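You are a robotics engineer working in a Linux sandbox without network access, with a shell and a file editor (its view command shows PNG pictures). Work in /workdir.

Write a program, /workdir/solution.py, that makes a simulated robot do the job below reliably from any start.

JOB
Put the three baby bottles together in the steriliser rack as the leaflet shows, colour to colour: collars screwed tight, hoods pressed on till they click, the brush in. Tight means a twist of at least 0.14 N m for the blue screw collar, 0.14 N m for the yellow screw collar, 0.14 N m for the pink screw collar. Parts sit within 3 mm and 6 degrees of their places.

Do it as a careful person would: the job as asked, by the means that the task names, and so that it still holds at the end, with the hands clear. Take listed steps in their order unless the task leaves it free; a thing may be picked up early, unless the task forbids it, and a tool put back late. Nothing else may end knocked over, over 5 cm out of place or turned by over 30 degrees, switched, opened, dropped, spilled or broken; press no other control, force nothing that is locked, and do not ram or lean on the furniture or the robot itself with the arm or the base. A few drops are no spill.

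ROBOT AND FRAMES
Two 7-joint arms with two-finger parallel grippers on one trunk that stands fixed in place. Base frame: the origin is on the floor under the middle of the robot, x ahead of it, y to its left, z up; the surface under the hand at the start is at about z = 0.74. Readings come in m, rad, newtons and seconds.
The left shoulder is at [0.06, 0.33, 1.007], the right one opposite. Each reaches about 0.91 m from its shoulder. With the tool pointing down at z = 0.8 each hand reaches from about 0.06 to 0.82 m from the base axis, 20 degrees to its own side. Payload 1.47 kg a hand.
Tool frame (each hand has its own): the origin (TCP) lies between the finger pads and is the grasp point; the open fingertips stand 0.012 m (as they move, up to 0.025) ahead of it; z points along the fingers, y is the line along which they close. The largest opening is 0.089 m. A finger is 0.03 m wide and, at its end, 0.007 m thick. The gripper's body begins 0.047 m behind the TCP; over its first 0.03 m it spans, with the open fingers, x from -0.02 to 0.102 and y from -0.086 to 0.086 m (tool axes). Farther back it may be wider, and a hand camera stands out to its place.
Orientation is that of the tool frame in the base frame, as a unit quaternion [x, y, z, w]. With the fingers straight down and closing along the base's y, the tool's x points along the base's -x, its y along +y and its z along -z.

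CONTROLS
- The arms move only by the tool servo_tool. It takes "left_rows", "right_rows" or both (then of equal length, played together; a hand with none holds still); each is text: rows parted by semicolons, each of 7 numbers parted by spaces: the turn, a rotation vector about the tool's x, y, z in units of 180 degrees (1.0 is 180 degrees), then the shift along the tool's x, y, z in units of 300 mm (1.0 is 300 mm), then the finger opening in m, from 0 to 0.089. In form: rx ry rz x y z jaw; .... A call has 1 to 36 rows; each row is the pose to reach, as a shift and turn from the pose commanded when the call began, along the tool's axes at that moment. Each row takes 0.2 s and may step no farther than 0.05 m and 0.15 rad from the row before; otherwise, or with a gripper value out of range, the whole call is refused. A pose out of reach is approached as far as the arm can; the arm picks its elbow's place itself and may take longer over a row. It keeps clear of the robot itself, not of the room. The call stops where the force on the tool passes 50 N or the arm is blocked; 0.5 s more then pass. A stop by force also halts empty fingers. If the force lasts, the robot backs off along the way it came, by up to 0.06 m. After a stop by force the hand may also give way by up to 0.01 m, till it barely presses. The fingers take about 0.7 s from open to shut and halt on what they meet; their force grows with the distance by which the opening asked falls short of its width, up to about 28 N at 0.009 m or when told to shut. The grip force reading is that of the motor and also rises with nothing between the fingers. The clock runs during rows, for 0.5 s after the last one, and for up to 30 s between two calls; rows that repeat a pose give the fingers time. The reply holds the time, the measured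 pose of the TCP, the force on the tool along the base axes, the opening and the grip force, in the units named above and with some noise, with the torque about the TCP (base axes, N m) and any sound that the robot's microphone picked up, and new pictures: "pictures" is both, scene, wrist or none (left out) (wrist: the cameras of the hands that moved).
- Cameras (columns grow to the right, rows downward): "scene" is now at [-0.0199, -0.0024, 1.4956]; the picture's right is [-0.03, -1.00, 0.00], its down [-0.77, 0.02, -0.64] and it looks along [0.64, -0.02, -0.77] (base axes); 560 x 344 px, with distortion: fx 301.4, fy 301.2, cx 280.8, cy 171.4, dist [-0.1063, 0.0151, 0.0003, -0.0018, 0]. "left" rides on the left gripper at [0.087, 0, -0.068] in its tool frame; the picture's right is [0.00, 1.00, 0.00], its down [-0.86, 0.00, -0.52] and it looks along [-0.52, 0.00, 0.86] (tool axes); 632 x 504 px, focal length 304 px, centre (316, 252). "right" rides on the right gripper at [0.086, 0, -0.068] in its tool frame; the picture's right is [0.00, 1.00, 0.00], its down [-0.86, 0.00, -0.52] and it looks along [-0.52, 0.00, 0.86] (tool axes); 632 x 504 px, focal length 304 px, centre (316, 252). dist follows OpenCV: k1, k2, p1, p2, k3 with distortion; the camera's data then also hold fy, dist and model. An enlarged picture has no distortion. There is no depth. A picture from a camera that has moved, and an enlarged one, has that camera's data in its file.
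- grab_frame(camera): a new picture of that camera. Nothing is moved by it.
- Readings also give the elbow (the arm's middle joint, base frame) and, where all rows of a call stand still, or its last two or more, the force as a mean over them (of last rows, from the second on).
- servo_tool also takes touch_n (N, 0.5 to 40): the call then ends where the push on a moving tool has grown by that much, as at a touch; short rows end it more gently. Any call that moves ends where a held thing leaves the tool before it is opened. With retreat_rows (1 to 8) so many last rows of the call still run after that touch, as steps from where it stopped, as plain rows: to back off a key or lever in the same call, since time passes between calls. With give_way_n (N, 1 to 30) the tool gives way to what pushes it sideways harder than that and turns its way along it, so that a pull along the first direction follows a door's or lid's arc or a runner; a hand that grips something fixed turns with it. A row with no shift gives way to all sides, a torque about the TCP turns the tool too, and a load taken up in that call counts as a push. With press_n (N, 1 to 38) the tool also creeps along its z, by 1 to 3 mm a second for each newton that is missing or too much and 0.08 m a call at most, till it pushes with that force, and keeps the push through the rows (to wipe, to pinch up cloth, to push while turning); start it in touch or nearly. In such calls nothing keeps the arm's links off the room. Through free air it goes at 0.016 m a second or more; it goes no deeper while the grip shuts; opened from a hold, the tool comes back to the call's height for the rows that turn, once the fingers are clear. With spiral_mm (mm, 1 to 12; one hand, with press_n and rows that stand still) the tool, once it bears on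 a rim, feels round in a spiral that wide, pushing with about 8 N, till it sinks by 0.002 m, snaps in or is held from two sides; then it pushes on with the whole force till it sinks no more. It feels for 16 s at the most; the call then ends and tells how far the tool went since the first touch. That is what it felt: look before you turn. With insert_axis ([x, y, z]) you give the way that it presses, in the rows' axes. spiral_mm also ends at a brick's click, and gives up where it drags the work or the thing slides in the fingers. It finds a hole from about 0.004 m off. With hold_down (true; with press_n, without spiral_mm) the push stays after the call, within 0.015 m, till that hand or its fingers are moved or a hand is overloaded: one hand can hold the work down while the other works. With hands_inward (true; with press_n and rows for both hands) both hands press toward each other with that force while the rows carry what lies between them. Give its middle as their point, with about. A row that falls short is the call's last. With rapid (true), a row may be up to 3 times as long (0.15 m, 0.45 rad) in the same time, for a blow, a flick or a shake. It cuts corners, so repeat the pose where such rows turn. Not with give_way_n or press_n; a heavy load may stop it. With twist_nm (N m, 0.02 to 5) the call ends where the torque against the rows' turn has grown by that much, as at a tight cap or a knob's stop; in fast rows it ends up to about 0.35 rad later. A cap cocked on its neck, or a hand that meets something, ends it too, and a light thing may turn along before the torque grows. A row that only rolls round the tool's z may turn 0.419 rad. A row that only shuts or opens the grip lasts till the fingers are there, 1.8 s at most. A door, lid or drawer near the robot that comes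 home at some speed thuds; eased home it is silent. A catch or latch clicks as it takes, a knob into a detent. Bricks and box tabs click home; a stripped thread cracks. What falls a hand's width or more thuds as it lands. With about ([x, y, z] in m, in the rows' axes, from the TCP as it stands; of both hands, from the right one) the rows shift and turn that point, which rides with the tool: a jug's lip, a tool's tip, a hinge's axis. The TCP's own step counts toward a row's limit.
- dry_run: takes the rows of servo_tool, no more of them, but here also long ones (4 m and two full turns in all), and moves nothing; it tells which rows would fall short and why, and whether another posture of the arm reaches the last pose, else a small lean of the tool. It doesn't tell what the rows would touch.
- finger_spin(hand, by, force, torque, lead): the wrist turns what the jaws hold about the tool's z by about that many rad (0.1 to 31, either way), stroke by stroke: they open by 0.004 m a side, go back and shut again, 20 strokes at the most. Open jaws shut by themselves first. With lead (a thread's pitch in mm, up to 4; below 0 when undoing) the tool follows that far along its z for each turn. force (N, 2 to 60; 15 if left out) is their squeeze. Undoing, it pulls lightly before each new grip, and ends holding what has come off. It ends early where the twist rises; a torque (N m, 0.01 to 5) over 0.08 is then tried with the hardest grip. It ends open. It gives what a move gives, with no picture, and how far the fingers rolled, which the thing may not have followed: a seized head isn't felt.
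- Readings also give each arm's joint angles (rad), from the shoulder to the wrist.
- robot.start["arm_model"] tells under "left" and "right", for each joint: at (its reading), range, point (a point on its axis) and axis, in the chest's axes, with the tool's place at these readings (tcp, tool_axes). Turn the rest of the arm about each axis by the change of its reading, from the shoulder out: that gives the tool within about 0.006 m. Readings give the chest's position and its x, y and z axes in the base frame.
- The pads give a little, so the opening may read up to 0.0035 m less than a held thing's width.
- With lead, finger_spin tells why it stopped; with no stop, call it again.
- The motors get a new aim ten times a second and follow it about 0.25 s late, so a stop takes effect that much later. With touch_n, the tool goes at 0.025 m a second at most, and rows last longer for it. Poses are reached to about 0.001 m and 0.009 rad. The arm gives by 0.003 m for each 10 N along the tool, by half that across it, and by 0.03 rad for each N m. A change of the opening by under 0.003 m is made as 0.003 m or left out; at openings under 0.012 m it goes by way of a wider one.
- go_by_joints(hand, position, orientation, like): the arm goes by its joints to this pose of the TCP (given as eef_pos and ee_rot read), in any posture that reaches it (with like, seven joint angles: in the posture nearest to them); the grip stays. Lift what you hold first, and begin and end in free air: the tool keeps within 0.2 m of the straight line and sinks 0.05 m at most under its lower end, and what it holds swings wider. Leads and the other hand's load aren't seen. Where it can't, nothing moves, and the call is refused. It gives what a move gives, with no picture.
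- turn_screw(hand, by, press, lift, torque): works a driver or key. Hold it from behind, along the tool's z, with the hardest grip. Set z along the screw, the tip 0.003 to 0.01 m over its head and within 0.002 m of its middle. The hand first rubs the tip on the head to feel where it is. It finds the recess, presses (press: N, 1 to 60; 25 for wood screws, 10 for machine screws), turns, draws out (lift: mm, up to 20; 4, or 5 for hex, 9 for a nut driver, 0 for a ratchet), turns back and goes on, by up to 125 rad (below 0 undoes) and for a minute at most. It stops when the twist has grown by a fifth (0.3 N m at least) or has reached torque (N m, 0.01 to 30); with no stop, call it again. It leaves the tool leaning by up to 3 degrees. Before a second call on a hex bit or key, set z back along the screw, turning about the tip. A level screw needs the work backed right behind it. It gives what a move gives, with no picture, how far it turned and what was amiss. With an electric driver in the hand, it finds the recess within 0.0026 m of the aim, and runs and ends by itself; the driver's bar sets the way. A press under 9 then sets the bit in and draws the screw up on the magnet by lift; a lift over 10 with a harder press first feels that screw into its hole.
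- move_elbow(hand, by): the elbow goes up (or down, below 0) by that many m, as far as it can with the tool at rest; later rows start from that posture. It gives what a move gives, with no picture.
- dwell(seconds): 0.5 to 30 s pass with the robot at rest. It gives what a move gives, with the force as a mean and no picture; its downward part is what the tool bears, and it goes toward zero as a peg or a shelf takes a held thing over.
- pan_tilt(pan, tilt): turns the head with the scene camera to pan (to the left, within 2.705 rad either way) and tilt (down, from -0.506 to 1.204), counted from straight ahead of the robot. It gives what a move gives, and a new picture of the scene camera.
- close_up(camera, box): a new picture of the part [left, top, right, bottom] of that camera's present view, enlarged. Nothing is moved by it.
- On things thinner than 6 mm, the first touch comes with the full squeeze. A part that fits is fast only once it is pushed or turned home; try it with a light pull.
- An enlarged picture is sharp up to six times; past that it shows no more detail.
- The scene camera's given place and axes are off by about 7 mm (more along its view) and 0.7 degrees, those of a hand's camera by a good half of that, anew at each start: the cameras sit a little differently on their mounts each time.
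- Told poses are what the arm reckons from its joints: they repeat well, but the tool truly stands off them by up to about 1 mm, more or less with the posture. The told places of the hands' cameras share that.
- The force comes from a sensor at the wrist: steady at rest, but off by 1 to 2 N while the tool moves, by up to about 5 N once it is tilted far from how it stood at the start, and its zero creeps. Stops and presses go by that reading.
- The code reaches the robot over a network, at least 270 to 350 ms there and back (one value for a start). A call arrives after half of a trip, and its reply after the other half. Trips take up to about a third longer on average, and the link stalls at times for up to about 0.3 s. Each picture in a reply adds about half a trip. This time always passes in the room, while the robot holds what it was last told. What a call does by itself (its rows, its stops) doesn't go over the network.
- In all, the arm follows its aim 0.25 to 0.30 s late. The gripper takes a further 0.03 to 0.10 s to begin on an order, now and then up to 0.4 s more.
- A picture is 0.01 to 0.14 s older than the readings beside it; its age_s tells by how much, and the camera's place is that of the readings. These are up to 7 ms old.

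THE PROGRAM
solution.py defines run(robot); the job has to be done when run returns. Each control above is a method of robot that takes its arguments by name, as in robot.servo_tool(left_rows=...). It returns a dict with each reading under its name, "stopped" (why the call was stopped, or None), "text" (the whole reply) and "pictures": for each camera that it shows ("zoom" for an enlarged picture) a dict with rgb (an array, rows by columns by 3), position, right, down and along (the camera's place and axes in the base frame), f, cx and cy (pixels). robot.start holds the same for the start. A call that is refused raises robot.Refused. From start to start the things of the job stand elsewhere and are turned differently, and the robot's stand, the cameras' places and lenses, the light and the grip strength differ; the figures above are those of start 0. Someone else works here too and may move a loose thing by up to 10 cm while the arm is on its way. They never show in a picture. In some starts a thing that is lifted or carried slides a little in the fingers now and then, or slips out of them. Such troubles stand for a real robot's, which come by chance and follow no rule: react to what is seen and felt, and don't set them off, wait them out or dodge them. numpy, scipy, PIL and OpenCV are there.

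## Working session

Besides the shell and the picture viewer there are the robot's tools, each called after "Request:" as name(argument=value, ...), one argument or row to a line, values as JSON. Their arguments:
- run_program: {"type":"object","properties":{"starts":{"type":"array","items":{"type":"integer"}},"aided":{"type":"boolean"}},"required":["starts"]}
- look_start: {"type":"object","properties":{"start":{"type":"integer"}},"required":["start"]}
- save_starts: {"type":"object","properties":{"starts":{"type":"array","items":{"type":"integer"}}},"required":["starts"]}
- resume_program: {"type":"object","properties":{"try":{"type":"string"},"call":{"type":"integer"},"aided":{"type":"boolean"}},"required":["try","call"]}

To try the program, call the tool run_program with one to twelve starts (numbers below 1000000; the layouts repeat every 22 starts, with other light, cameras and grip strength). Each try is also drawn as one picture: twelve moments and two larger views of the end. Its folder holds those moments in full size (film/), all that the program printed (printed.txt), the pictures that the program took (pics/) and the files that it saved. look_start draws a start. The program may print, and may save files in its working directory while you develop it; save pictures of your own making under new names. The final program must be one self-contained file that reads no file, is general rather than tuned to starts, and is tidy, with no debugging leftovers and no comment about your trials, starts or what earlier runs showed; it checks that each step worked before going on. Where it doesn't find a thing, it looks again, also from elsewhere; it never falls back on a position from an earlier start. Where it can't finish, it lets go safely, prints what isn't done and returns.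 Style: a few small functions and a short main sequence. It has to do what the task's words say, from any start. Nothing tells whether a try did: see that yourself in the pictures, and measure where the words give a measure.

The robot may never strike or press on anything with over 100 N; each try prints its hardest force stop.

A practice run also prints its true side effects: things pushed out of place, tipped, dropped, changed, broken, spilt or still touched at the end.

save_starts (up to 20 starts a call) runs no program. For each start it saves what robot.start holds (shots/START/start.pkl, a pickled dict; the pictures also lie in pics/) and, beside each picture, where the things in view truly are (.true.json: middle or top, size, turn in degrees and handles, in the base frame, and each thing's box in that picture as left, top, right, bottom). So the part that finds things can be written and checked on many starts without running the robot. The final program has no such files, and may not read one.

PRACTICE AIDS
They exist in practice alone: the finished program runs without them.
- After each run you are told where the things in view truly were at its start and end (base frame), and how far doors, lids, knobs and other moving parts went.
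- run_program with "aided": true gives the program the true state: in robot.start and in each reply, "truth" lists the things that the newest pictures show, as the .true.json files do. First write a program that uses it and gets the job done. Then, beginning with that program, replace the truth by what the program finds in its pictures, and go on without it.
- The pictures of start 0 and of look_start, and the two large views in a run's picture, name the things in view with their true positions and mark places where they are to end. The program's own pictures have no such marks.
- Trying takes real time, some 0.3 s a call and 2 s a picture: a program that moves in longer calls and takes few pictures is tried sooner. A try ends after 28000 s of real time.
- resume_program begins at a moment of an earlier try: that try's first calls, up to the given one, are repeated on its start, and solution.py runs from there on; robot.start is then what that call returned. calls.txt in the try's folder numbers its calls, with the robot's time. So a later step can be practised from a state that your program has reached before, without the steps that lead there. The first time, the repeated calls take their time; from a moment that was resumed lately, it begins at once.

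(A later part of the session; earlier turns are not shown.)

View /workdir/runs/062_start155/film.png

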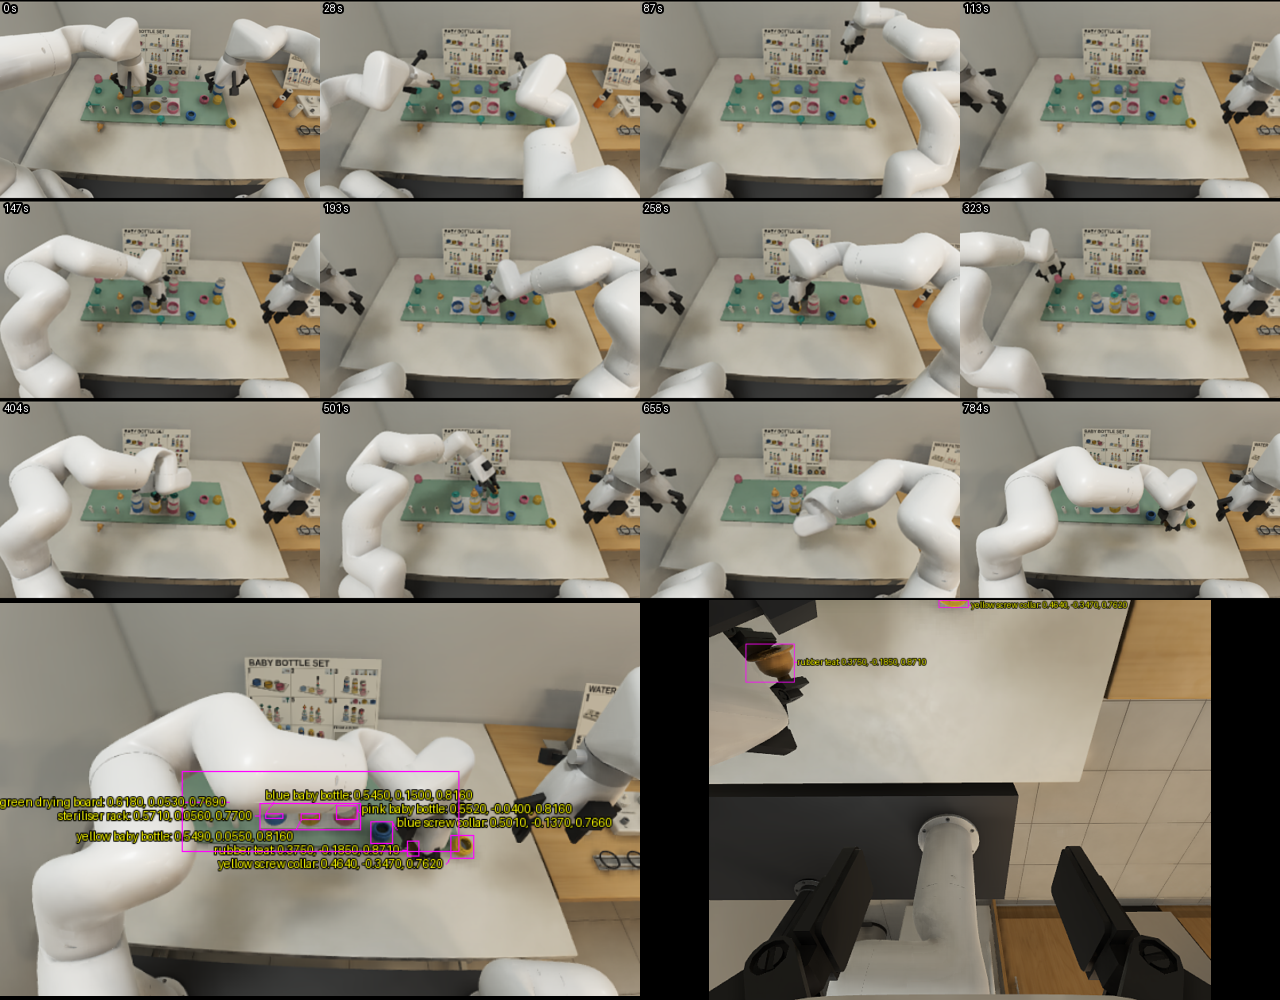

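```bash
cd /workdir; ./t3 062_start155 150 243 210
```

```text
#150 {l1} p=[0.5419,0.0546,0.9228] F=[-0.4,-0.7,0.6] w=0.04 
#151 {pic,l7} p=[0.5416,0.0536,1.043] F=[-0.3,-0.9,0.4] w=0.04 
 fit217 teat n=1 was=0.57 score=0.68 d=[0.2 0.7 0.5] rot=0.1 err=[-1. 0.1 0.5] tilt 0.1/0
 fit218 teat n=1 was=0.57 score=0.70 d=[ 0.9 -0.4 2.5] rot=2.3 err=[-0.3 -1. 2.5] tilt 2.3/0
 == teat pink #151
 way left cost=2.1 w=0.030 slant=45 tilt=23 p=[0.7912 0.3554 0.7824]
#152 go_by {left} p=[0.7765,0.3844,0.8956] F=[-0.4,-0.8,0.5] w=0.04 
#153 {pic,l2} p=[0.7766,0.3837,0.8958] F=[-0.3,-0.9,0.4] w=0.04 
 fit219 teat n=1 was=0.37 score=0.81 d=[1.3 0.8 0.3] rot=1.7 err=[-0.4 0. 0.4] tilt 31.1/29
#154 {pic,l3,T6} p=[0.7855,0.3715,0.824] F=[-0.1,-0.9,0.5] w=0.04 
 fit220 teat n=2 was=0.85 score=0.85 d=[ 0.1 -0.3 -0.4] rot=0.2 err=[-0.3 -0.3 -0.1] tilt 31.1/29
#155 {l2,T6} p=[0.7929,0.3551,0.782] F=[-0.3,-0.8,0.5] w=0.04 
#156 {l1} p=[0.7929,0.3555,0.7819] F=[-0.2,-0.8,0.6] w=0.0208 
#157 {pic,l4} p=[0.7932,0.3553,0.8326] F=[-0.4,-0.9,0.3] w=0.0208 
 fit221 held teat n=1 was=0.67 score=0.71 d=[-0.8 0.2 0.1] rot=1.9 err=[-0.6 0.5 0.6] tilt 32.8/30
 way left cost=0.9 w=0.030 slant=47 tilt=47 p=[ 0.5479 -0.0343 0.9091]
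#158 {l2} p=[0.7741,0.353,0.8825] F=[-0.1,-1.0,0.7] w=0.0208 
#159 go_by {left} p=[0.5689,-0.0072,0.992] F=[0.1,-1.0,0.4] w=0.0208 
#160 {pic,l2,T6} p=[0.5665,-0.0077,0.9918] F=[-0.1,-1.0,0.2] w=0.0208 
 fit225 held teat n=1 was=0.50 score=0.52 d=[ 0.6 0.8 -0.8] rot=0.0 err=[ 1.2 1.7 -1.2] tilt 0.3/3
 fit229 yellow bottle n=1 was=0.49 score=0.68 d=[4.3 0.9 2.6] rot=0.0 err=[4.1 1.2 2.6] tilt 0.0/0
#161 {pic,l3,T6} p=[0.5481,-0.0376,0.9331] F=[0.0,-1.1,0.3] w=0.0208 
 fit230 held teat n=1 was=0.56 score=0.56 d=[0.2 0.1 0.2] rot=0.0 err=[ 1. 1.9 -0.6] tilt 0.1/3
 fit234 yellow bottle n=2 was=0.52 score=0.66 d=[0.2 2.1 1.9] rot=0.0 err=[3.3 0.9 1.9] tilt 0.0/0
#162 {l1,T6} p=[0.5469,-0.0365,0.9326] F=[-0.1,-1.1,0.3] w=0.0208 
#163 {l1,T6} p=[0.5474,-0.0369,0.9226] F=[-0.2,-1.1,0.8] w=0.0208 stopped in row 1: TOUCH
#164 {l1} p=[0.5473,-0.0363,0.9226] F=[0.1,-1.2,0.4] w=0.04 heard: thud
#165 {pic,l7} p=[0.5824,0.0098,1.0168] F=[0.0,-1.1,0.4] w=0.04 
 fit235 teat n=1 was=0.00 score=0.00 d=[0. 0. 0.] rot=0.0 err=[ -0.6 -97.5 0. ] tilt 0.0/0
 fit236 teat n=1 was=0.00 score=0.00 d=[0. 0. 0.] rot=0.0 err=[ -0.6 -97.5 0. ] tilt 0.0/0
 fit237 vent n=1 was=0.70 score=0.85 d=[0.5 0.8 1.3] rot=0.1 err=[-0.1 0.3 1.3] tilt 0.1/0
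 fit238 vent n=1 was=0.70 score=0.84 d=[2.2 2.7 2.6] rot=1.9 err=[1.5 2.2 2.6] tilt 1.9/0
 TROUBLE the part does not sit in its place
#166 go_by {left} p=[0.2999,0.4645,1.0604] F=[0.0,-0.7,0.5] w=0.04 
 fit239 vent n=4 was=0.57 score=0.86 d=[ 0.9 -0.7 2.3] rot=0.1 err=[ 0. -0.4 2.3] tilt 0.1/0
 fit240 vent n=4 was=0.57 score=0.87 d=[ 0.9 -0.9 2.3] rot=0.5 err=[-0. -0.6 2.3] tilt 0.5/0
 fit241 teat n=4 was=0.48 score=0.68 d=[0.6 1.5 0.5] rot=0.1 err=[-1.4 -0.2 0.5] tilt 0.1/0
 fit242 teat n=4 was=0.48 score=0.68 d=[0.6 1.5 0.5] rot=0.4 err=[-1.4 -0.2 0.5] tilt 0.4/0
 fit243 vent n=4 was=0.74 score=0.83 d=[ 0.4 -0.4 0.8] rot=0.0 err=[-1.7 -0.2 0.8] tilt 0.0/0
 fit244 vent n=4 was=0.74 score=0.83 d=[-0.9 -0.5 0.8] rot=3.6 err=[-3.1 -0.2 0.8] tilt 3.6/0
 survey #172 rack [0.542 0.0533 0.76 ] 8 loose; 8 done
 == teat blue #172
 way left cost=5.0 w=0.030 slant=97 tilt=12 p=[0.4051 0.3334 0.7739]
#173 go_by {right} p=[0.3001,-0.3564,1.0604] F=[-0.2,0.0,-0.3] w=0.0888 
#174 go_by {left} p=[0.3885,0.3364,0.8917] F=[-0.1,-0.6,0.0] w=0.0883 
#175 {pic,l2} p=[0.389,0.3362,0.8924] F=[-0.3,-0.8,0.2] w=0.0397 
 fit245 teat n=1 was=0.81 score=0.83 d=[ 0.1 -0.1 0.2] rot=1.6 err=[-0.7 0.1 2.8] tilt 110.7/111
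#176 {pic,l3,T6} p=[0.3946,0.3344,0.8178] F=[-0.4,-0.8,0.5] w=0.0397 
 fit246 teat n=2 was=0.85 score=0.86 d=[ 0. -0.2 -0.2] rot=0.3 err=[-0.6 -0. 2.6] tilt 110.9/111
#177 {l2,T6} p=[0.4043,0.3333,0.7715] F=[0.0,-0.8,0.4] w=0.0397 
#178 {l1} p=[0.4043,0.3334,0.7713] F=[-0.2,-0.8,0.3] w=0.0208 
#179 {pic,l4} p=[0.4042,0.3336,0.8221] F=[-0.2,-0.9,0.1] w=0.0208 
 fit247 held teat n=1 was=0.63 score=0.74 d=[ 0.5 -0.1 1. ] rot=2.4 err=[0.2 0.2 1.5] tilt 113.4/111
 way left cost=3.4 w=0.030 slant=99 tilt=99 p=[0.5456 0.1675 0.8984]
#180 {l3} p=[0.4043,0.333,0.9465] F=[-0.1,-0.6,0.0] w=0.0208 
#181 go_by {left} p=[0.5563,0.2107,0.947] F=[-0.4,-1.2,0.0] w=0.0208 
#182 {pic,l2,T6} p=[0.5563,0.2105,0.9439] F=[-0.2,-1.1,0.2] w=0.0208 
 fit251 held teat n=1 was=0.64 score=0.62 d=[ 0.1 0.2 -0.4] rot=0.2 err=[ 0.6 1.5 -0.9] tilt 0.3/2
 fit255 yellow bottle n=1 was=0.16 score=0.57 d=[ 2.4 1.8 -0.5] rot=0.0 err=[ 1.4 1.1 -0.5] tilt 0.0/0
#183 {pic,l3,T6} p=[0.5476,0.1671,0.921] F=[-0.1,-0.9,0.2] w=0.0208 
 fit256 held teat n=1 was=0.43 score=0.42 d=[ 0.1 0.2 -0.7] rot=0.2 err=[-0.1 2.2 -2.1] tilt 0.3/2
 fit260 yellow bottle n=2 was=0.60 score=0.60 d=[ 0.3 0.1 -0.2] rot=0.0 err=[ 1.3 -0.4 -0.2] tilt 0.0/0
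#184 {l1,T6} p=[0.5476,0.1673,0.9211] F=[-0.2,-0.9,0.2] w=0.0208 
#185 {l1,T6} p=[0.5479,0.1674,0.9108] F=[-0.1,-1.0,0.3] w=0.0208 stopped in row 1: TOUCH
#186 {l1} p=[0.5479,0.1675,0.9108] F=[-0.3,-0.9,0.2] w=0.0397 
#187 {pic,l6} p=[0.5663,0.2441,0.9377] F=[-0.1,-1.1,0.2] w=0.0397 
 fit261 teat n=1 was=0.42 score=0.57 d=[ 1.4 2.9 -1.5] rot=0.1 err=[ 0.3 3.3 -1.5] tilt 0.1/0
 fit262 teat n=1 was=0.42 score=0.52 d=[ 2.2 5.5 -2.8] rot=1.8 err=[ 1. 5.9 -2.8] tilt 1.8/0
 == teat pink #187
#188 {l1} p=[0.5669,0.2437,0.9629] F=[-0.3,-0.8,0.0] w=0.0397 
#189 go_by {left} p=[0.2997,0.4638,1.0597] F=[0.2,-0.7,0.0] w=0.0397 
#190 go_by {right} p=[0.4227,-0.021,0.8884] F=[-0.4,-0.8,0.8] w=0.0888 
#191 {pic,r2} p=[0.4226,-0.0215,0.8883] F=[-0.2,-0.8,0.8] w=0.0568 
 fit263 teat n=1 was=0.55 score=0.72 d=[-1.1 0.6 -0.4] rot=0.5 err=[-0.9 0.2 2.5] tilt 111.1/111
#192 {pic,r3,T6} p=[0.4459,-0.0284,0.8232] F=[-0.4,-0.8,0.9] w=0.0568 
 fit264 teat n=2 was=0.67 score=0.73 d=[ 0.9 -0.1 -0.6] rot=0.3 err=[0. 0.1 1.9] tilt 111.1/111
#193 {r2,T6} p=[0.4809,-0.0389,0.7899] F=[-0.2,-0.7,0.6] w=0.0568 
#194 {r1} p=[0.4807,-0.0371,0.7925] F=[-1.0,0.4,5.5] w=0.0184 
 TROUBLE the fingers missed the teat
#195 {r1} p=[0.4809,-0.0375,0.7927] F=[-0.1,-0.8,0.9] w=0.0563 
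#196 {pic,r7} p=[0.4275,-0.0212,0.8867] F=[-0.3,-0.6,0.6] w=0.0563 
#197 go_by {right} p=[0.2996,-0.3566,1.0602] F=[-0.2,0.3,0.1] w=0.0563 
 fit265 vent n=4 was=0.75 score=0.87 d=[ 0.6 -0.8 1.8] rot=0.1 err=[-0.5 0.3 1.8] tilt 0.1/0
 fit266 vent n=4 was=0.75 score=0.89 d=[-0.2 -0.8 2. ] rot=2.4 err=[-1.4 0.4 2. ] tilt 2.4/0
 fit267 teat n=4 was=0.57 score=0.71 d=[0.8 1.4 0.1] rot=0.1 err=[-1.7 0.5 0.1] tilt 0.1/0
 fit268 teat n=4 was=0.57 score=0.72 d=[0.9 1.4 0.2] rot=0.7 err=[-1.6 0.5 0.2] tilt 0.7/0
 fit269 teat n=4 was=0.43 score=0.77 d=[1.7 0.1 1.5] rot=0.1 err=[-1.1 0.2 1.5] tilt 0.1/0
 fit270 teat n=4 was=0.43 score=0.78 d=[ 1.7 -0. 1.4] rot=0.7 err=[-1. 0.1 1.4] tilt 0.7/0
 survey #203 rack [0.5425 0.0541 0.76 ] 7 loose; 9 done
 == teat pink #203
#204 go_by {left} p=[0.2996,0.4641,1.0601] F=[-0.1,-1.1,-0.2] w=0.0888 
#205 go_by {right} p=[0.4305,-0.0241,0.8818] F=[-0.5,-0.6,0.7] w=0.0883 
#206 {pic,r2} p=[0.4305,-0.0244,0.8816] F=[-0.5,-0.8,0.8] w=0.0563 
 fit271 teat n=1 was=0.70 score=0.80 d=[-0.3 0.1 -0.5] rot=2.8 err=[-1. -0.3 1.5] tilt 109.1/111
#207 {pic,r3,T6} p=[0.4516,-0.0338,0.8153] F=[-0.2,-0.9,0.9] w=0.0563 
 fit272 teat n=2 was=0.79 score=0.79 d=[ 0.1 -0.2 0.1] rot=0.9 err=[-0.9 -0.5 1.6] tilt 110.0/111
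#208 {r2,T6} p=[0.4826,-0.0405,0.7857] F=[-0.3,-0.7,1.0] w=0.0563 
#209 {r1} p=[0.4827,-0.0389,0.7877] F=[-1.3,0.4,3.8] w=0.0237 
 TROUBLE the fingers missed the teat
#210 {r1} p=[0.4823,-0.0405,0.7857] F=[-0.3,-0.7,0.8] w=0.0573 
#211 {pic,r7} p=[0.428,-0.027,0.8827] F=[-0.4,-0.6,0.9] w=0.0573 
#212 go_by {right} p=[0.3,-0.3562,1.0601] F=[-0.3,0.0,0.2] w=0.0573 
 fit273 vent n=4 was=0.64 score=0.78 d=[ 0.5 -0.5 2.3] rot=0.1 err=[ 0.1 -0.6 2.3] tilt 0.1/0
 fit274 vent n=4 was=0.64 score=0.76 d=[ 1.5 -0.7 2.9] rot=2.7 err=[ 1.1 -0.8 2.9] tilt 2.7/0
 fit275 teat n=4 was=0.59 score=0.83 d=[0.6 1.1 2. ] rot=0.2 err=[-1.9 0. 2. ] tilt 0.2/0
 fit276 teat n=4 was=0.59 score=0.84 d=[0.8 1.3 1.8] rot=1.4 err=[-1.6 0.2 1.8] tilt 1.4/0
 fit277 teat n=4 was=0.60 score=0.80 d=[ 1.3 -0. 2.2] rot=0.1 err=[-1.2 -0.2 2.2] tilt 0.1/0
 fit278 teat n=4 was=0.60 score=0.84 d=[0.2 0.3 2.6] rot=2.9 err=[-2.2 0.2 2.6] tilt 2.9/0
 survey #218 rack [0.5456 0.0549 0.76 ] 7 loose; 9 done
 == teat pink #218
#219 go_by {right} p=[0.2994,-0.3565,1.0599] F=[-0.1,0.0,0.0] w=0.0888 
#220 go_by {left} p=[0.4572,-0.0516,0.9033] F=[-0.2,-0.8,0.1] w=0.0888 
#221 {pic,l2} p=[0.4571,-0.0525,0.9034] F=[-0.3,-0.8,-0.1] w=0.0568 
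 fit279 teat n=1 was=0.52 score=0.75 d=[-0.9 -0.7 1.7] rot=1.3 err=[-1.4 -1. 4.6] tilt 111.5/112
#222 {pic,l3,T6} p=[0.4654,-0.0482,0.8311] F=[-0.3,-0.6,0.2] w=0.0568 
 fit280 teat n=2 was=0.62 score=0.71 d=[ 0.4 0.4 -1.8] rot=0.6 err=[-1. -0.7 2.9] tilt 111.8/112
#223 {l2,T6} p=[0.4769,-0.0399,0.7864] F=[-0.2,-0.8,0.1] w=0.0568 
#224 {l1} p=[0.4773,-0.0414,0.7914] F=[-0.5,-0.2,2.0] w=0.0184 stops so far: 1,the hardest at 50 N | stopped in row 1: the force on the tool passed its limit at 50 N (the readings are from after the stop); the 
 TROUBLE stopped in row 1: the force on the tool passed its limit at 50 N (the readings are from after the stop); the commanded pose is now the measured one
#225 {l1} p=[0.4772,-0.0404,0.7911] F=[-0.2,-0.7,0.0] w=0.0563 stops so far: 1,the hardest at 50 N
#226 {pic,l7} p=[0.4574,-0.0536,0.9082] F=[-0.2,-0.6,0.2] w=0.0563 stops so far: 1,the hardest at 50 N
#227 go_by {left} p=[0.2993,0.4645,1.0603] F=[0.0,-0.9,0.0] w=0.0563 stops so far: 1,the hardest at 50 N
 fit281 vent n=4 was=0.47 score=0.86 d=[ 1.2 -1. 2.5] rot=0.0 err=[ 0.4 -0.4 2.5] tilt 0.0/0
 fit282 vent n=4 was=0.47 score=0.88 d=[ 1.6 -1.2 2.3] rot=1.1 err=[ 0.8 -0.6 2.3] tilt 1.1/0
 fit283 teat n=3 was=0.55 score=0.63 d=[0.8 0.8 0.4] rot=0.2 err=[-1. 0.4 0.4] tilt 0.2/0
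 fit284 teat n=3 was=0.55 score=0.64 d=[0.7 1. 0.5] rot=1.6 err=[-1.1 0.5 0.5] tilt 1.6/0
 fit285 teat n=4 was=0.47 score=0.76 d=[1.7 0. 0.7] rot=0.2 err=[-1. 0.5 0.7] tilt 0.2/0
 fit286 teat n=4 was=0.47 score=0.76 d=[2. 0.3 1.1] rot=1.1 err=[-0.8 0.7 1.1] tilt 1.1/0
 survey #233 rack [0.5473 0.0555 0.76 ] 7 loose; 9 done
 == teat pink #233
#234 go_by {right} p=[0.2997,-0.356,1.0605] F=[-0.2,-0.1,0.1] w=0.0888 stops so far: 1,the hardest at 50 N
#235 go_by {left} p=[0.4733,-0.0396,0.9021] F=[0.0,-0.6,0.2] w=0.0888 stops so far: 1,the hardest at 50 N
#236 {pic,l2} p=[0.4736,-0.0394,0.902] F=[0.1,-0.7,0.3] w=0.0568 stops so far: 1,the hardest at 50 N
 fit287 teat n=1 was=0.62 score=0.84 d=[-1.4 0.4 0.6] rot=1.5 err=[-1.2 0.8 2.4] tilt 100.6/102
#237 {pic,l3,T6} p=[0.4802,-0.0419,0.8284] F=[-0.1,-0.7,0.3] w=0.0568 stops so far: 1,the hardest at 50 N
 fit288 teat n=2 was=0.83 score=0.88 d=[ 0.4 -0.2 -0.9] rot=0.5 err=[-0.8 0.5 1.5] tilt 100.9/102
#238 {l2,T6} p=[0.4945,-0.0438,0.7826] F=[0.0,-0.8,0.2] w=0.0568 stops so far: 1,the hardest at 50 N
#239 {l1} p=[0.4938,-0.0437,0.7828] F=[-0.1,-0.6,0.6] w=0.0323 stops so far: 1,the hardest at 50 N
#240 {pic,l4} p=[0.4947,-0.0435,0.8328] F=[0.0,-0.9,0.1] w=0.0323 stops so far: 1,the hardest at 50 N
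 fit289 held teat n=1 was=0.38 score=0.52 d=[-3. 0.2 1.3] rot=0.1 err=[-2.3 -1.7 1.1] tilt 101.2/102
 way left cost=1.6 w=0.047 slant=109 tilt=2 p=[ 0.3798 -0.1813 0.7661]
#241 {l3} p=[0.4942,-0.0437,0.9329] F=[0.2,-0.9,-0.2] w=0.0323 stops so far: 1,the hardest at 50 N
#242 go_by {left} p=[0.3775,-0.1809,0.9322] F=[-0.1,-0.8,0.1] w=0.0323 stops so far: 1,the hardest at 50 N
#243 {pic,l2,T6} p=[0.3778,-0.1807,0.8862] F=[-0.1,-0.9,0.1] w=0.0323 stops so far: 1,the hardest at 50 N
 fit293 held teat n=1 was=0.58 score=0.60 d=[ 0.1 0.3 -0.3] rot=0.1 err=[2.1 0.4 1.6] tilt 110.6/112
```

```bash
cd /workdir; cat src/e_plan.py src/d_arms.py
```

```text
# ---------------------------------------------------------------- planning

# Where each kind can be gripped, in mm: the width there, the height on its axis, how far the fingertips pass that
# point and how far a slanted finger keeps toward the top; then a cost for the less secure places.
HOLDS = {'brush': [(22, 92, 14, 0, 0), (16, 55, 10, 0, .3)],
         'bottle': [(55, 72, 15, 0, 0), (55, 50, 7, 0, .4), (40, 105, 7, 0, .8), (55, 25, 7, 0, 1.2)],
         'vent': [(40, 60.5, 8, 0, 0), (40, 60.5, 8, 10, .1), (40, 60.5, 5.5, 0, .3), (40, 60.5, 5.5, 10, .5),
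                  (40, 60.5, 5.5, -10, .5), (17, 72.5, 6, 11, .8)],
         'teat': [(30, 14, 5, 11, 0), (11, 37, 5, 0, 1)],
         'collar': [(52, 13, 9, 0, 0), (52, 16, 6, 0, .3), (52, 7, 6, 0, .6)],
         'hood': [(49, 15, 10, 0, 0), (49, 19, 6, 0, .3)]}
STEADYING = [(55, 58, 12, 0, 0), (55, 68, 12, 0, 0)]
SETTLING, TURNING, PRESSING = HOLDS['vent'][-1:], HOLDS['collar'][:1], [(0, 43, 0, 0, 0)]
# The last stretch over which a part is twisted as it goes into its seat.
TWISTS = {'brush': .022, 'bottle': .033, 'collar': .018, 'hood': .013}
# The tilts in degrees at which each kind may be laid down, and the headings of its top; the handiest come first.
LAYINGS = {'brush': (0, 88), 'bottle': (0, 90, 180), 'vent': (74, 140), 'teat': (0, 111), 'collar': (0, 90, 180),
           'hood': (0, 90, 180)}
HEADINGS = (180, 120, 240, 60, 300)
GAP, TILT, SPINS, SLANTS = .005, 1.75, np.arange(24) * np.pi / 12, np.r_[0:181:15, 97]
Grasp = namedtuple('Grasp', 'pose width cost')
Way = namedtuple('Way', 'cost hand grasp tool joints')
NO_WAY = Way(np.inf, None, None, None, None)
LAST_RESORT = 20  # the cost from which a detour is preferred


def clearance(tools, boxes, obstacles):
    """For each tool pose, the distance from the boxes to the nearest of the balls, up to 3 cm."""
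    least, places = np.full(len(tools), .03), tools[:, :3, 3]
    obstacles = obstacles[norm(obstacles[:, :3] - places.mean(0), axis=1) < .45 + np.ptp(places, axis=0).sum() / 2]
    local, reach = (obstacles[:, :3] - places[:, None]) @ tools[:, :3, :3], obstacles[:, 3:] + .03
    i, j = np.nonzero(((local > boxes[:, 0].min(0) - reach) & (local < boxes[:, 1].max(0) + reach)).all(2))
    out = np.maximum(boxes[:, 0] - local[i, j, None], local[i, j, None] - boxes[:, 1])
    np.minimum.at(least, i, (norm(np.maximum(out, 0), axis=2) + np.minimum(out.max(2), 0)).min(1) - obstacles[j, 3])
    return least


def sweep(width, gap):
    """The space that the gripper needs to come up to a part and close on it."""
    return gripper_boxes(width, gap) - [[0, 0, .08], [0, 0, 0]]


def hover(tool):
    return moved(backed(tool, .08), UP * .04)


def cloud(parts):
    return balls(np.vstack([np.zeros((0, 3))] + [part.points for part in parts]), 0)


def grasps(part, holds=None, slants=SLANTS):
    """The tool poses in the part's frame that close on it at the holds, slanted from its axis by so many degrees."""
    found, own = [], cloud([part.at(np.eye(4))])
    for (*lengths, cost), slant, flip in itertools.product(holds or HOLDS[part.kind], slants, (0, np.pi)):
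        width, height, depth, aside = np.divide(lengths, 1000)
        offset = frame(p=[aside * np.sin(np.radians(slant)), 0, depth - fingertip(width)])
        pose = spun(pointing(UP * height, 0, slant) @ offset, flip)
        if (slant % 180 or not flip) and clearance(pose[None], sweep(width, 0), own)[0] > -.0015:
            end_on, askance = norm((pose @ CAMERA)[:2, 3]) < .06, slant > 45 and (slant <= 90 or lean(part.pose) < 1)
            vague = part.kind == 'teat' and (end_on or askance or width < .02)  # not exact enough for its narrow fit
            found.append(Grasp(pose, width, cost + .4 * end_on + LAST_RESORT * vague))
    return found


def pinches(part):
    """Rough grasps from any side on a part that lies, good enough to move it out of a tight place."""
    part, found = part.at(stance(0 * UP, lean(part.pose))), []
    ground = part.points[:, 2].min()
    low = part.points[part.points[:, 2] < ground + .04]
    for yaw, pitch in itertools.product(range(0, 360, 30), range(-45, 46, 15)):
        tool = pointing((low.min(0) + low.max(0)) / 2, yaw, pitch)
        across = carry(inv(tool), low)[:, 1]
        if (width := np.ptp(across)) < WIDE - 2 * GAP:
            tool = tool @ frame(p=[pitch / 3500, across.min() + width / 2, -fingertip(width)])
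            tool = moved(tool, UP * (ground + .004 - carry(tool, corners(gripper_boxes(width)))[:, 2].min()))
            if clearance(tool[None], sweep(width, GAP), cloud([part]))[0] > -.0015:
                found.append(Grasp(inv(part.pose) @ tool, width, np.sin(np.radians(2 * yaw)) ** 2))
    return found


def surroundings(scene, things):
    """Balls that stand for the things, the leaflet, the edges of the board and the rack, and the robot's trunk."""
    rims = [carry(pose, wireframe([np.array([[*-half, -.001], [*half, 0]])], .012))
            for pose, half in ((scene.board, BOARD), (scene.rack @ frame(p=X * .022), PLATE))]
    return np.vstack([cloud(things), balls(np.vstack(rims), 0), balls(scene.leaflet, .008),
                      balls(np.linspace(UP * .7, UP * 1.6, 15), .06)])


def room(scene, tools, boxes, obstacles):
    """The clearance of the boxes at each tool pose from the obstacles, the ground and the wall."""
    points = corners(boxes) @ tools[:, :3, :3].transpose(0, 2, 1) + tools[:, None, :3, 3]
    least = np.minimum(points[..., 2] - scene.ground(points), WALL - carry(inv(scene.board), points)[..., 1]).min(1)
    if (above := least > -.005).any():
        least[above] = np.minimum(least[above], clearance(tools[above], boxes, obstacles))
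    return least


def elbow_room(scene, hand, joints, obstacles):
    """The clearance of the arm in each posture from the obstacles, the ground and the wall."""
    links = hand.links(joints)
    centres = links[..., :3]
    gaps = np.minimum(centres[..., 2] - scene.ground(centres, .04), WALL - carry(inv(scene.board), centres)[..., 1])
    for radius in np.unique(obstacles[:, 3]):
        tree = KDTree(obstacles[obstacles[:, 3] == radius, :3])
        gaps = np.minimum(gaps, tree.query(centres, distance_upper_bound=.3)[0] - radius)
    return (gaps - links[..., 3]).min(1)


def effort(scene, hand, tools, obstacles):
    """The postures for the tool poses and the strain of coming to them from above; infinite where the arm cannot."""
    joints, strains = hand.solve(tools)
    above, reached = hand.approach(np.array([hover(tool) for tool in tools]), joints)
    clear = np.minimum(*(elbow_room(scene, hand, each, obstacles) for each in (joints, above))) > 0
    smooth = np.abs(above - joints).max(1) < .8
    return joints, np.where(reached & clear & smooth, np.maximum(strains, strain(above)), np.inf)


def ways(scene, hand, part, options, beside=None, twisting=False, apart=-.002):
    """For each grasp and each spin about the part's axis, the way for the hand to hold the part where it is.

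    Ways that are blocked or out of reach cost infinity; a hand that carries the part already is allowed a little more.
    beside is the other arm's body, if that isn't at rest. apart is how far the fingers keep from the part's stack.
    """
    own, rest = scene.things(part)
    if beside is None:
        beside = hand.other.body(hand.other.rest, hand.other.posture(hand.other.rest), WIDE) + [0, 0, 0, .04]
    obstacles, own = np.vstack([surroundings(scene, rest), beside]), cloud(own)
    tilt, heading = lean(part.pose), np.arctan2(*part.pose[1::-1, 2])
    pose = part.pose if np.sin(tilt) < .1 else stance(part.pose[:3, 3], tilt, heading)
    tools = np.array([spun(pose, spin) for spin in SPINS]) @ np.array([grasp.pose for grasp in options])[:, None]
    rooms = np.array([np.minimum(room(scene, row, boxes, obstacles), 3 * (clearance(row, boxes, own) - apart))
                      for row, boxes in zip(tools, (sweep(grasp.width, GAP) for grasp in options))])
    tilts = np.pi - lean(tools)
    costs, joints = np.full(rooms.shape, np.inf), np.zeros((*rooms.shape, 7))
    free = (rooms > .001 - .004 * bool(hand.held)) & (tilts < TILT + .2 * bool(hand.held))
    if free.any():
        joints[free], costs[free] = effort(scene, hand, tools[free], obstacles)
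    costs += tilts ** 2 + 2 * np.clip(1 - rooms / .012, 0, 1) ** 2 + [[grasp.cost] for grasp in options]
    if twisting:
        costs = np.max([np.roll(costs, shift, 1) for shift in (-1, 0, 1)], 0)
    costs += .08 * np.abs(joints - hand.joints).max(-1)
    costs += 2 * sum(norm((tools - tool) * [1, 1, 1, 10], axis=(2, 3)) < .5 for tool in scene.tried)
    return [[Way(cost, hand, grasp, tool, posture) for cost, tool, posture in zip(*row)]
            for grasp, *row in zip(options, costs, tools, joints)]


def cheapest(options):
    """The way or plan that costs least."""
    return min(options, key=lambda option: option[0], default=NO_WAY)


def placings(scene, hand, goal, options):
    """For each grasp, the best way to hold a part at the goal."""
    return [cheapest(row) for row in ways(scene, hand, goal, options, twisting=goal.kind in TWISTS and goal.flat)]


def plan_move(scene, rig, part, goal, options=None):
    """The best way to take the part so that the same grasp can hold it at the goal, at the cost of both."""
    options, plans = options or grasps(part), []
    for hand in rig.hands:
        takes = [take for take in map(cheapest, ways(scene, hand, part, options, apart=.001)) if take.cost < np.inf]
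        puts = placings(scene.without([part]), hand, goal, [take.grasp for take in takes]) if takes else []
        plans += [take._replace(cost=take.cost + put.cost) for take, put in zip(takes, puts)]
    return cheapest(plans)


def resting_places(scene, part):
    """The part on free places away from the rack, in each way that it can be laid down."""
    places = carry(scene.board, list(itertools.product((-.24, -.08, .02), (-.32, -.24, .24, .32), [0])))
    places = [place for place in sorted(places, key=lambda place: norm(place - part.middle))
              if all(norm((place - thing.middle)[:2]) > .1 for thing in scene.things(part)[1])]
    attitudes = [(tilt, heading) for tilt in LAYINGS[part.kind] for heading in HEADINGS[:None if tilt % 180 else 1]]
    for attitude, place in itertools.product(attitudes, places[:3]):
        goal = part.at(stance(place, *np.radians(attitude)) @ frame(p=-UP * part.shape.height / 2))
        yield goal.at(moved(goal.pose, -UP * scene.gap(goal)))


def plan_shift(scene, rig, part, seat=None):
    """A way to take the part and a place to lay it down; given a seat, one from which it can be taken there."""
    for options in filter(None, (grasps(part), pinches(part))):
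        options = [row[0].grasp for hand in rig.hands for row in ways(scene, hand, part, options)
                   if cheapest(row).cost < np.inf]
        for goal in resting_places(scene, part) if options else []:
            way = plan_move(scene, rig, part, goal, options)
            if way.cost < np.inf and (not seat or plan_move(scene.without([part]), rig, goal, seat).cost < LAST_RESORT):
                return way, goal
    return NO_WAY, None


def plan_screwing(scene, rig, slot):
    """The way to steady the bottle, the way to grip its collar with the other hand, and the angle of a stroke."""
    bottle, collar, plans = scene.seat('bottle', slot), scene.seat('collar', slot), []
    for holder in rig.hands:
        rows = ways(scene, holder, bottle, grasps(bottle, STEADYING, (56, 64, 72, 80)))
        for hold in (way for row in rows for way in sorted(row, key=lambda way: way.cost)[:2] if way.cost < np.inf):
            beside = holder.body(hold.tool, hold.joints, hold.grasp.width) + [0, 0, THREAD, 0]  # the collar will sink
            turns = ways(scene, holder.other, collar, grasps(collar, TURNING, [0]), beside)[0]
            for start, count in itertools.product(range(len(SPINS)), (3, 4, 5, 6, 7)):
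                cost = hold.cost + max(turns[start - i].cost for i in range(count + 1)) + 16 / count
                plans.append((cost, hold, turns[start], SPINS[count]))
    return cheapest([*plans, (np.inf, None, None, 0)])


def lifted(hand, pose, level):
    """The pose raised to the level, and drawn toward the shoulder by as much as that would stretch the arm."""
    wrist, rise = backed(pose, WRIST)[:3, 3] - hand.shoulder, max(level - pose[2, 3], 0)
    radius = np.sqrt(max(norm(wrist) - rise / 4, .64) ** 2 - (wrist[2] + rise) ** 2)
    return moved(pose, [*wrist[:2] * min(radius / norm(wrist[:2]) - 1, 0), rise])


def swing_room(scene, hand, start, end, obstacles):
    """The room to spare in a swing of the joints, which must also pass over every loose part wherever it may be."""
    joints = np.linspace(start, end, 19)
    path, boxes = hand.forward(joints)[0], hand.boxes()
    points, chord = path[:, :3, 3], np.linspace(*path[[0, -1], :3, 3], 19)
    return min((path[:, 2, :3] @ corners(boxes).T + points[:, 2:]).min() - scene.canopy(),
               room(scene, path, boxes, obstacles).min(), elbow_room(scene, hand, joints, obstacles).min() + .01,
               points[:, 2].min() - chord[:, 2].min() + .06, .2 - norm(points - chord, axis=1).max())


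def plan_swings(scene, hand, goal, posture):
    """Poses and postures from over the hand to over the goal: the fewest and lowest that leave room to spare."""
    other, plans = hand.other, []
    obstacles = np.vstack([surroundings(scene, scene.things()[1]), other.body(other.pose, other.joints, other.width)])
    lowest = min(hand.aim[2, 3], goal[2, 3])
    for count, level in itertools.product((2, 3, 4), np.arange(lowest, max(lowest + .01, 1.15), .025)):
        ends = np.array([lifted(hand, pose, level) for pose in (hand.aim, goal)])
        seeds = np.linspace(*hand.approach(ends, np.array([hand.joints, posture]))[0], count)
        poses = hand.forward(seeds)[0]
        poses[:, :3, 3], poses[[0, -1]] = np.linspace(*ends[:, :3, 3], count), ends
        postures, reached = hand.approach(poses, seeds)
        if reached[1:].all():
            spare = min(swing_room(scene, hand, *leg, obstacles) for leg in zip(postures, postures[1:]))
            plans.append((spare, poses, postures))
            if spare > .02:
                break
    if not plans:
        raise Trouble(f'the {hand.name} arm finds no way')
    return best(plans)[0][1:]
# ---------------------------------------------------------------- the arms

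class Trouble(Exception):
    """A step did not go as planned."""


WRIST = .25  # how far the wrist lies behind the TCP


def strain(joints):
    """How awkward postures are: twisted, stretched, folded, or with the wrist straight or bent backward."""
    elbow, wrist = joints[..., 3], joints[..., 5]
    excess = 2 * np.maximum([1 - elbow, elbow - 2.5, .4 - np.abs(wrist)], 0).sum(0)
    possible = (np.abs(joints[..., 4::2]) < 2.4).all(-1) & (elbow > .62)
    return np.where(possible, joints ** 2 @ [0, 0, .3, 0, .08, 0, .08] + excess + .8 * (wrist < 0), np.inf)


class Arm:
    """The kinematics of one arm, for many postures at once."""

    def __init__(self, start, name):
        model, chest = start['arm_model'][name], frame(np.transpose(start['chest axes']), start['chest position'])
        self.zero, self.limits = np.array(model['at']), np.transpose(model['range'])
        self.pivots, axes = carry(chest, model['point']), model['axis'] @ chest[:3, :3].T
        self.axes = axes / norm(axes, axis=1, keepdims=True)
        self.tool = chest @ frame(Rotation.from_matrix(np.transpose(model['tool_axes'])).as_matrix(), model['tcp'])
        self.shoulder, self.side = self.pivots[0], np.sign(self.pivots[0, 1])

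    def forward(self, joints):
        """The tool's poses, and a point on each joint's axis with its direction."""
        T, pivots, axes = np.tile(np.eye(4), (len(joints), 1, 1)), [], []
        for pivot, axis, angle in zip(self.pivots, self.axes, (joints - self.zero).T):
            pivots.append(T[:, :3, :3] @ pivot + T[:, :3, 3])
            axes.append(T[:, :3, :3] @ axis)
            T[:, :3, :3] = T[:, :3, :3] @ turn(axis * angle[:, None])
            T[:, :3, 3] = pivots[-1] - T[:, :3, :3] @ pivot
        return T @ self.tool, np.stack(pivots, 1), np.stack(axes, 1)

    def approach(self, goals, joints):
        """Postures with the elbow up, sought from the given ones, and whether each reaches its goal."""
        free = np.ones((len(goals), 7), bool)
        for left in range(18, 0, -1):
            tools, pivots, axes = self.forward(joints)
            error = np.c_[4 * (goals - tools)[:, :3, 3], rotvec(goals[:, :3, :3] @ tools[:, :3, :3].transpose(0, 2, 1))]
            slopes = np.dstack([4 * np.cross(axes, tools[:, None, :3, 3] - pivots), axes]) * free[..., None]
            pull = -joints * np.eye(7)[2] * .3 * (left > 8)
            weights = np.linalg.solve(slopes.transpose(0, 2, 1) @ slopes + .003 * np.eye(6),
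                                      (error - (slopes * pull[..., None]).sum(1))[..., None])
            step = pull + (slopes @ weights)[..., 0]
            joints = joints + step / np.maximum(1, 2 * np.abs(step).max(1, keepdims=True))
            joints[:, 6] = (joints[:, 6] + np.pi) % (2 * np.pi) - np.pi
            within = np.clip(joints[:, :6], self.limits[0, :6] + .13, self.limits[1, :6] - .13)
            free[:, :6] &= (within == joints[:, :6]) | (left > 8)
            joints[:, :6] = within
        return joints, norm(error, axis=1) < .008

    def solve(self, goals):
        """The easiest posture for each goal and its strain, which is infinite where the goal is out of reach."""
        way = goals[:, :3, 3] - WRIST * goals[:, :3, 2] - self.shoulder
        turned = np.outer(np.arctan2(way[:, 1], way[:, 0]) * self.axes[0, 2], np.eye(7)[0])
        joints, reached = zip(*(self.approach(goals, turned + [0, .3, 0, 2, 0, wrist, 0]) for wrist in (1.2, -1.2)))
        strains = np.where(reached, strain(np.array(joints)), np.inf)
        return np.array(joints)[strains.argmin(0), np.arange(len(goals))], strains.min(0)

    def links(self, joints):
        """Balls (x, y, z, radius) that cover the arm from the shoulder to the wrist."""
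        tools, pivots, axes = self.forward(joints)
        shoulder, elbow, wrist, flange = (pivots[:, i, None] for i in (1, 3, 5, 6))
        forearm = axes[:, 4, None] * (axes[:, 4, None] * (elbow - wrist)).sum(-1, keepdims=True)
        centres = np.hstack([shoulder + (elbow - shoulder) * [[.33], [.67], [1]],
                             wrist + forearm * [[.8], [.6], [.4], [.2]], wrist + axes[:, 5, None] * [[-.035], [.035]],
                             flange - tools[:, None, :3, 2] * [[.04], [.085]]])
        return np.dstack([centres, 0 * centres[..., 0] + [.08, .08, .11, .1, .08, .075, .06, .055, .055, .05, .055]])

    def body(self, tool, joints, width):
        """Balls that cover the arm and its gripper."""
        return np.vstack([self.links(joints[None])[0], balls(carry(tool, wireframe(gripper_boxes(width), .01)), .002)])


def steps(start, goals, stride, swing):
    """Poses from start through the goals, no farther apart than stride and swing."""
    path = []
    for a, b in zip([start, *goals], goals):
        spin, shift = rotvec(inv(a) @ b), (b - a)[:3, 3]
        count = int(max(norm(shift) / stride, norm(spin) / swing)) + 1
        path += [moved(a @ frame(turn(spin * share)), shift * share) for share in np.arange(1, count + 1) / count]
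    return path


def close(a, b, distance, angle):
    return norm((a - b)[:3, 3]) < distance and norm(rotvec(inv(a) @ b)) < angle


class Hand(Arm):
    """An arm with its gripper and camera.

    aim and jaw are the commanded pose and opening, and engaged tells whether the fingers are down among the things.
    held is the carried part in the tool frame, span its width where it is gripped, and origin the part as it lay.
    """

    def __init__(self, rig, name):
        super().__init__(rig.state, name)
        self.rig, self.name, self.jaw, self.span, self.held, self.origin = rig, name, WIDE, 0, None, None
        self.aim, self.rest, self.engaged = self.pose, pointing([.3, .38 * self.side, 1.06]), False
        picture = rig.state['pictures'][name]
        self.mount, self.gains = find_mount(picture, self.width), white_balance(picture['rgb'])

    def read(self, key):
        return np.array(self.rig.state[f'{self.name}_{key}'])

    pose = property(lambda self: frame(Rotation.from_quat(self.read('ee_rot')).as_matrix(), self.read('eef_pos')))
    joints = property(lambda self: self.read('joint angles'))
    width = property(lambda self: float(self.read('grip_width')))
    other = property(lambda self: self.rig.hands[self is self.rig.hands[0]])

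    def boxes(self):
        """The gripper and what it carries, as boxes in the tool frame."""
        load = [[self.held.points.min(0), self.held.points.max(0)]] if self.held else []
        return np.array([*gripper_boxes(max(self.width, self.jaw)), *load])

    def posture(self, goal):
        return self.solve(goal[None])[0][0]

    def route(self, start, end, goal):
        """The poses that the tool passes on its way to the goal as the joints turn evenly from start to end."""
        path = self.forward(np.linspace(start, end, 21))[0]
        legs = inv(path[:-1]) @ path[1:]
        count = int(20 * max(norm(rotvec(legs), axis=1).max() / .135, norm(legs[:, :3, 3], axis=1).max() / .042)) + 2
        return [*self.forward(np.linspace(start, end, count))[0][1:-1], goal]

    def beeline(self, goal):
        """Poses on the straight line to the goal, turning the way that the joints allow."""
        path = np.array(self.route(self.joints, self.posture(goal), goal))
        path[:, :3, 3] = np.linspace(self.aim[:3, 3], goal[:3, 3], len(path) + 1)[1:]
        return path

    def rows(self, path):
        """The poses as rows for servo_tool."""
        rows = [[*rotvec(step) / np.pi, *step[:3, 3] / .3, self.jaw] for step in inv(self.aim) @ path]
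        return ';'.join(' '.join(f'{number:.6f}' for number in row) for row in rows)

    def move(self, *goals, **options):
        return self.rig.play({self: goals}, **options)

    def grip(self, jaw):
        self.jaw, aim = jaw, self.aim
        self.move(aim)
        self.aim = aim

    def swing(self, goal, posture):
        """Goes by the joints to the goal in this posture; tells whether the arm found a way."""
        try:
            self.rig.call('go_by_joints', hand=self.name, position=goal[:3, 3].tolist(), like=posture.tolist(),
                          orientation=Rotation.from_matrix(goal[:3, :3]).as_quat().tolist())
        except self.rig.robot.Refused:
            return False
        if stopped := self.arrive(goal):
            raise Trouble(stopped)
        return True

    def arrive(self, goal):
        """Takes note of how a move to the goal has ended, and returns why it was stopped, if it was.

        A hand that is shut on something fixed gives way to it, but is still commanded to the goal.
        """
        stopped, braced = self.rig.state['stopped'], self.engaged and not self.jaw and not self.held
        self.aim = goal if not stopped and (braced or close(self.pose, goal, .0012, .015)) else self.pose
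        if stopped and 'left the tool' in stopped:
            self.held = None
            raise Trouble(stopped)
        return stopped

    def view(self):
        """The picture that came with the last move."""
        return View(self.rig.state['pictures'][self.name], self.read('eef_pos'), self.width, self.mount, self.gains)


class Rig:
    """The robot with its two hands, its latest readings and the number of snaps that it has heard."""

    def __init__(self, robot):
        self.robot, self.state, self.snaps = robot, robot.start, 0
        self.hands = Hand(self, 'left'), Hand(self, 'right')

    def call(self, control, **arguments):
        self.state = getattr(self.robot, control)(**arguments)
        self.snaps += 'snap' in self.state['text'].partition('heard')[2]

    def play(self, goals, look=False, wait=0, stride=.048, swing=.148, **limits):
        """Takes each hand through its goals. Tells whether a limit stopped it; any other stop is a trouble."""
        paths = {hand: steps(hand.aim, poses, stride, swing) for hand, poses in goals.items()}
        count = max(map(len, paths.values())) + wait + look
        paths = {hand: np.array(path + path[-1:] * (count - len(path))) for hand, path in paths.items()}
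        while count:
            turned = np.max([norm(rotvec(inv(hand.aim) @ path), axis=1) for hand, path in paths.items()], 0)
            n = min(36, count, *np.flatnonzero(turned > 3))
            rows = {f'{hand.name}_rows': hand.rows(path[:n]) for hand, path in paths.items()}
            self.call('servo_tool', pictures='wrist' if look and n == count else 'none', **rows, **limits)
            stopped = [hand.arrive(path[n - 1]) for hand, path in paths.items()][0]
            if stopped and not limits:
                raise Trouble(stopped)
            if stopped or any(not close(hand.aim, path[n - 1], .03, .3) for hand, path in paths.items()):
                return bool(stopped)
            paths, count = {hand: path[n:] for hand, path in paths.items()}, count - n
        return False
```

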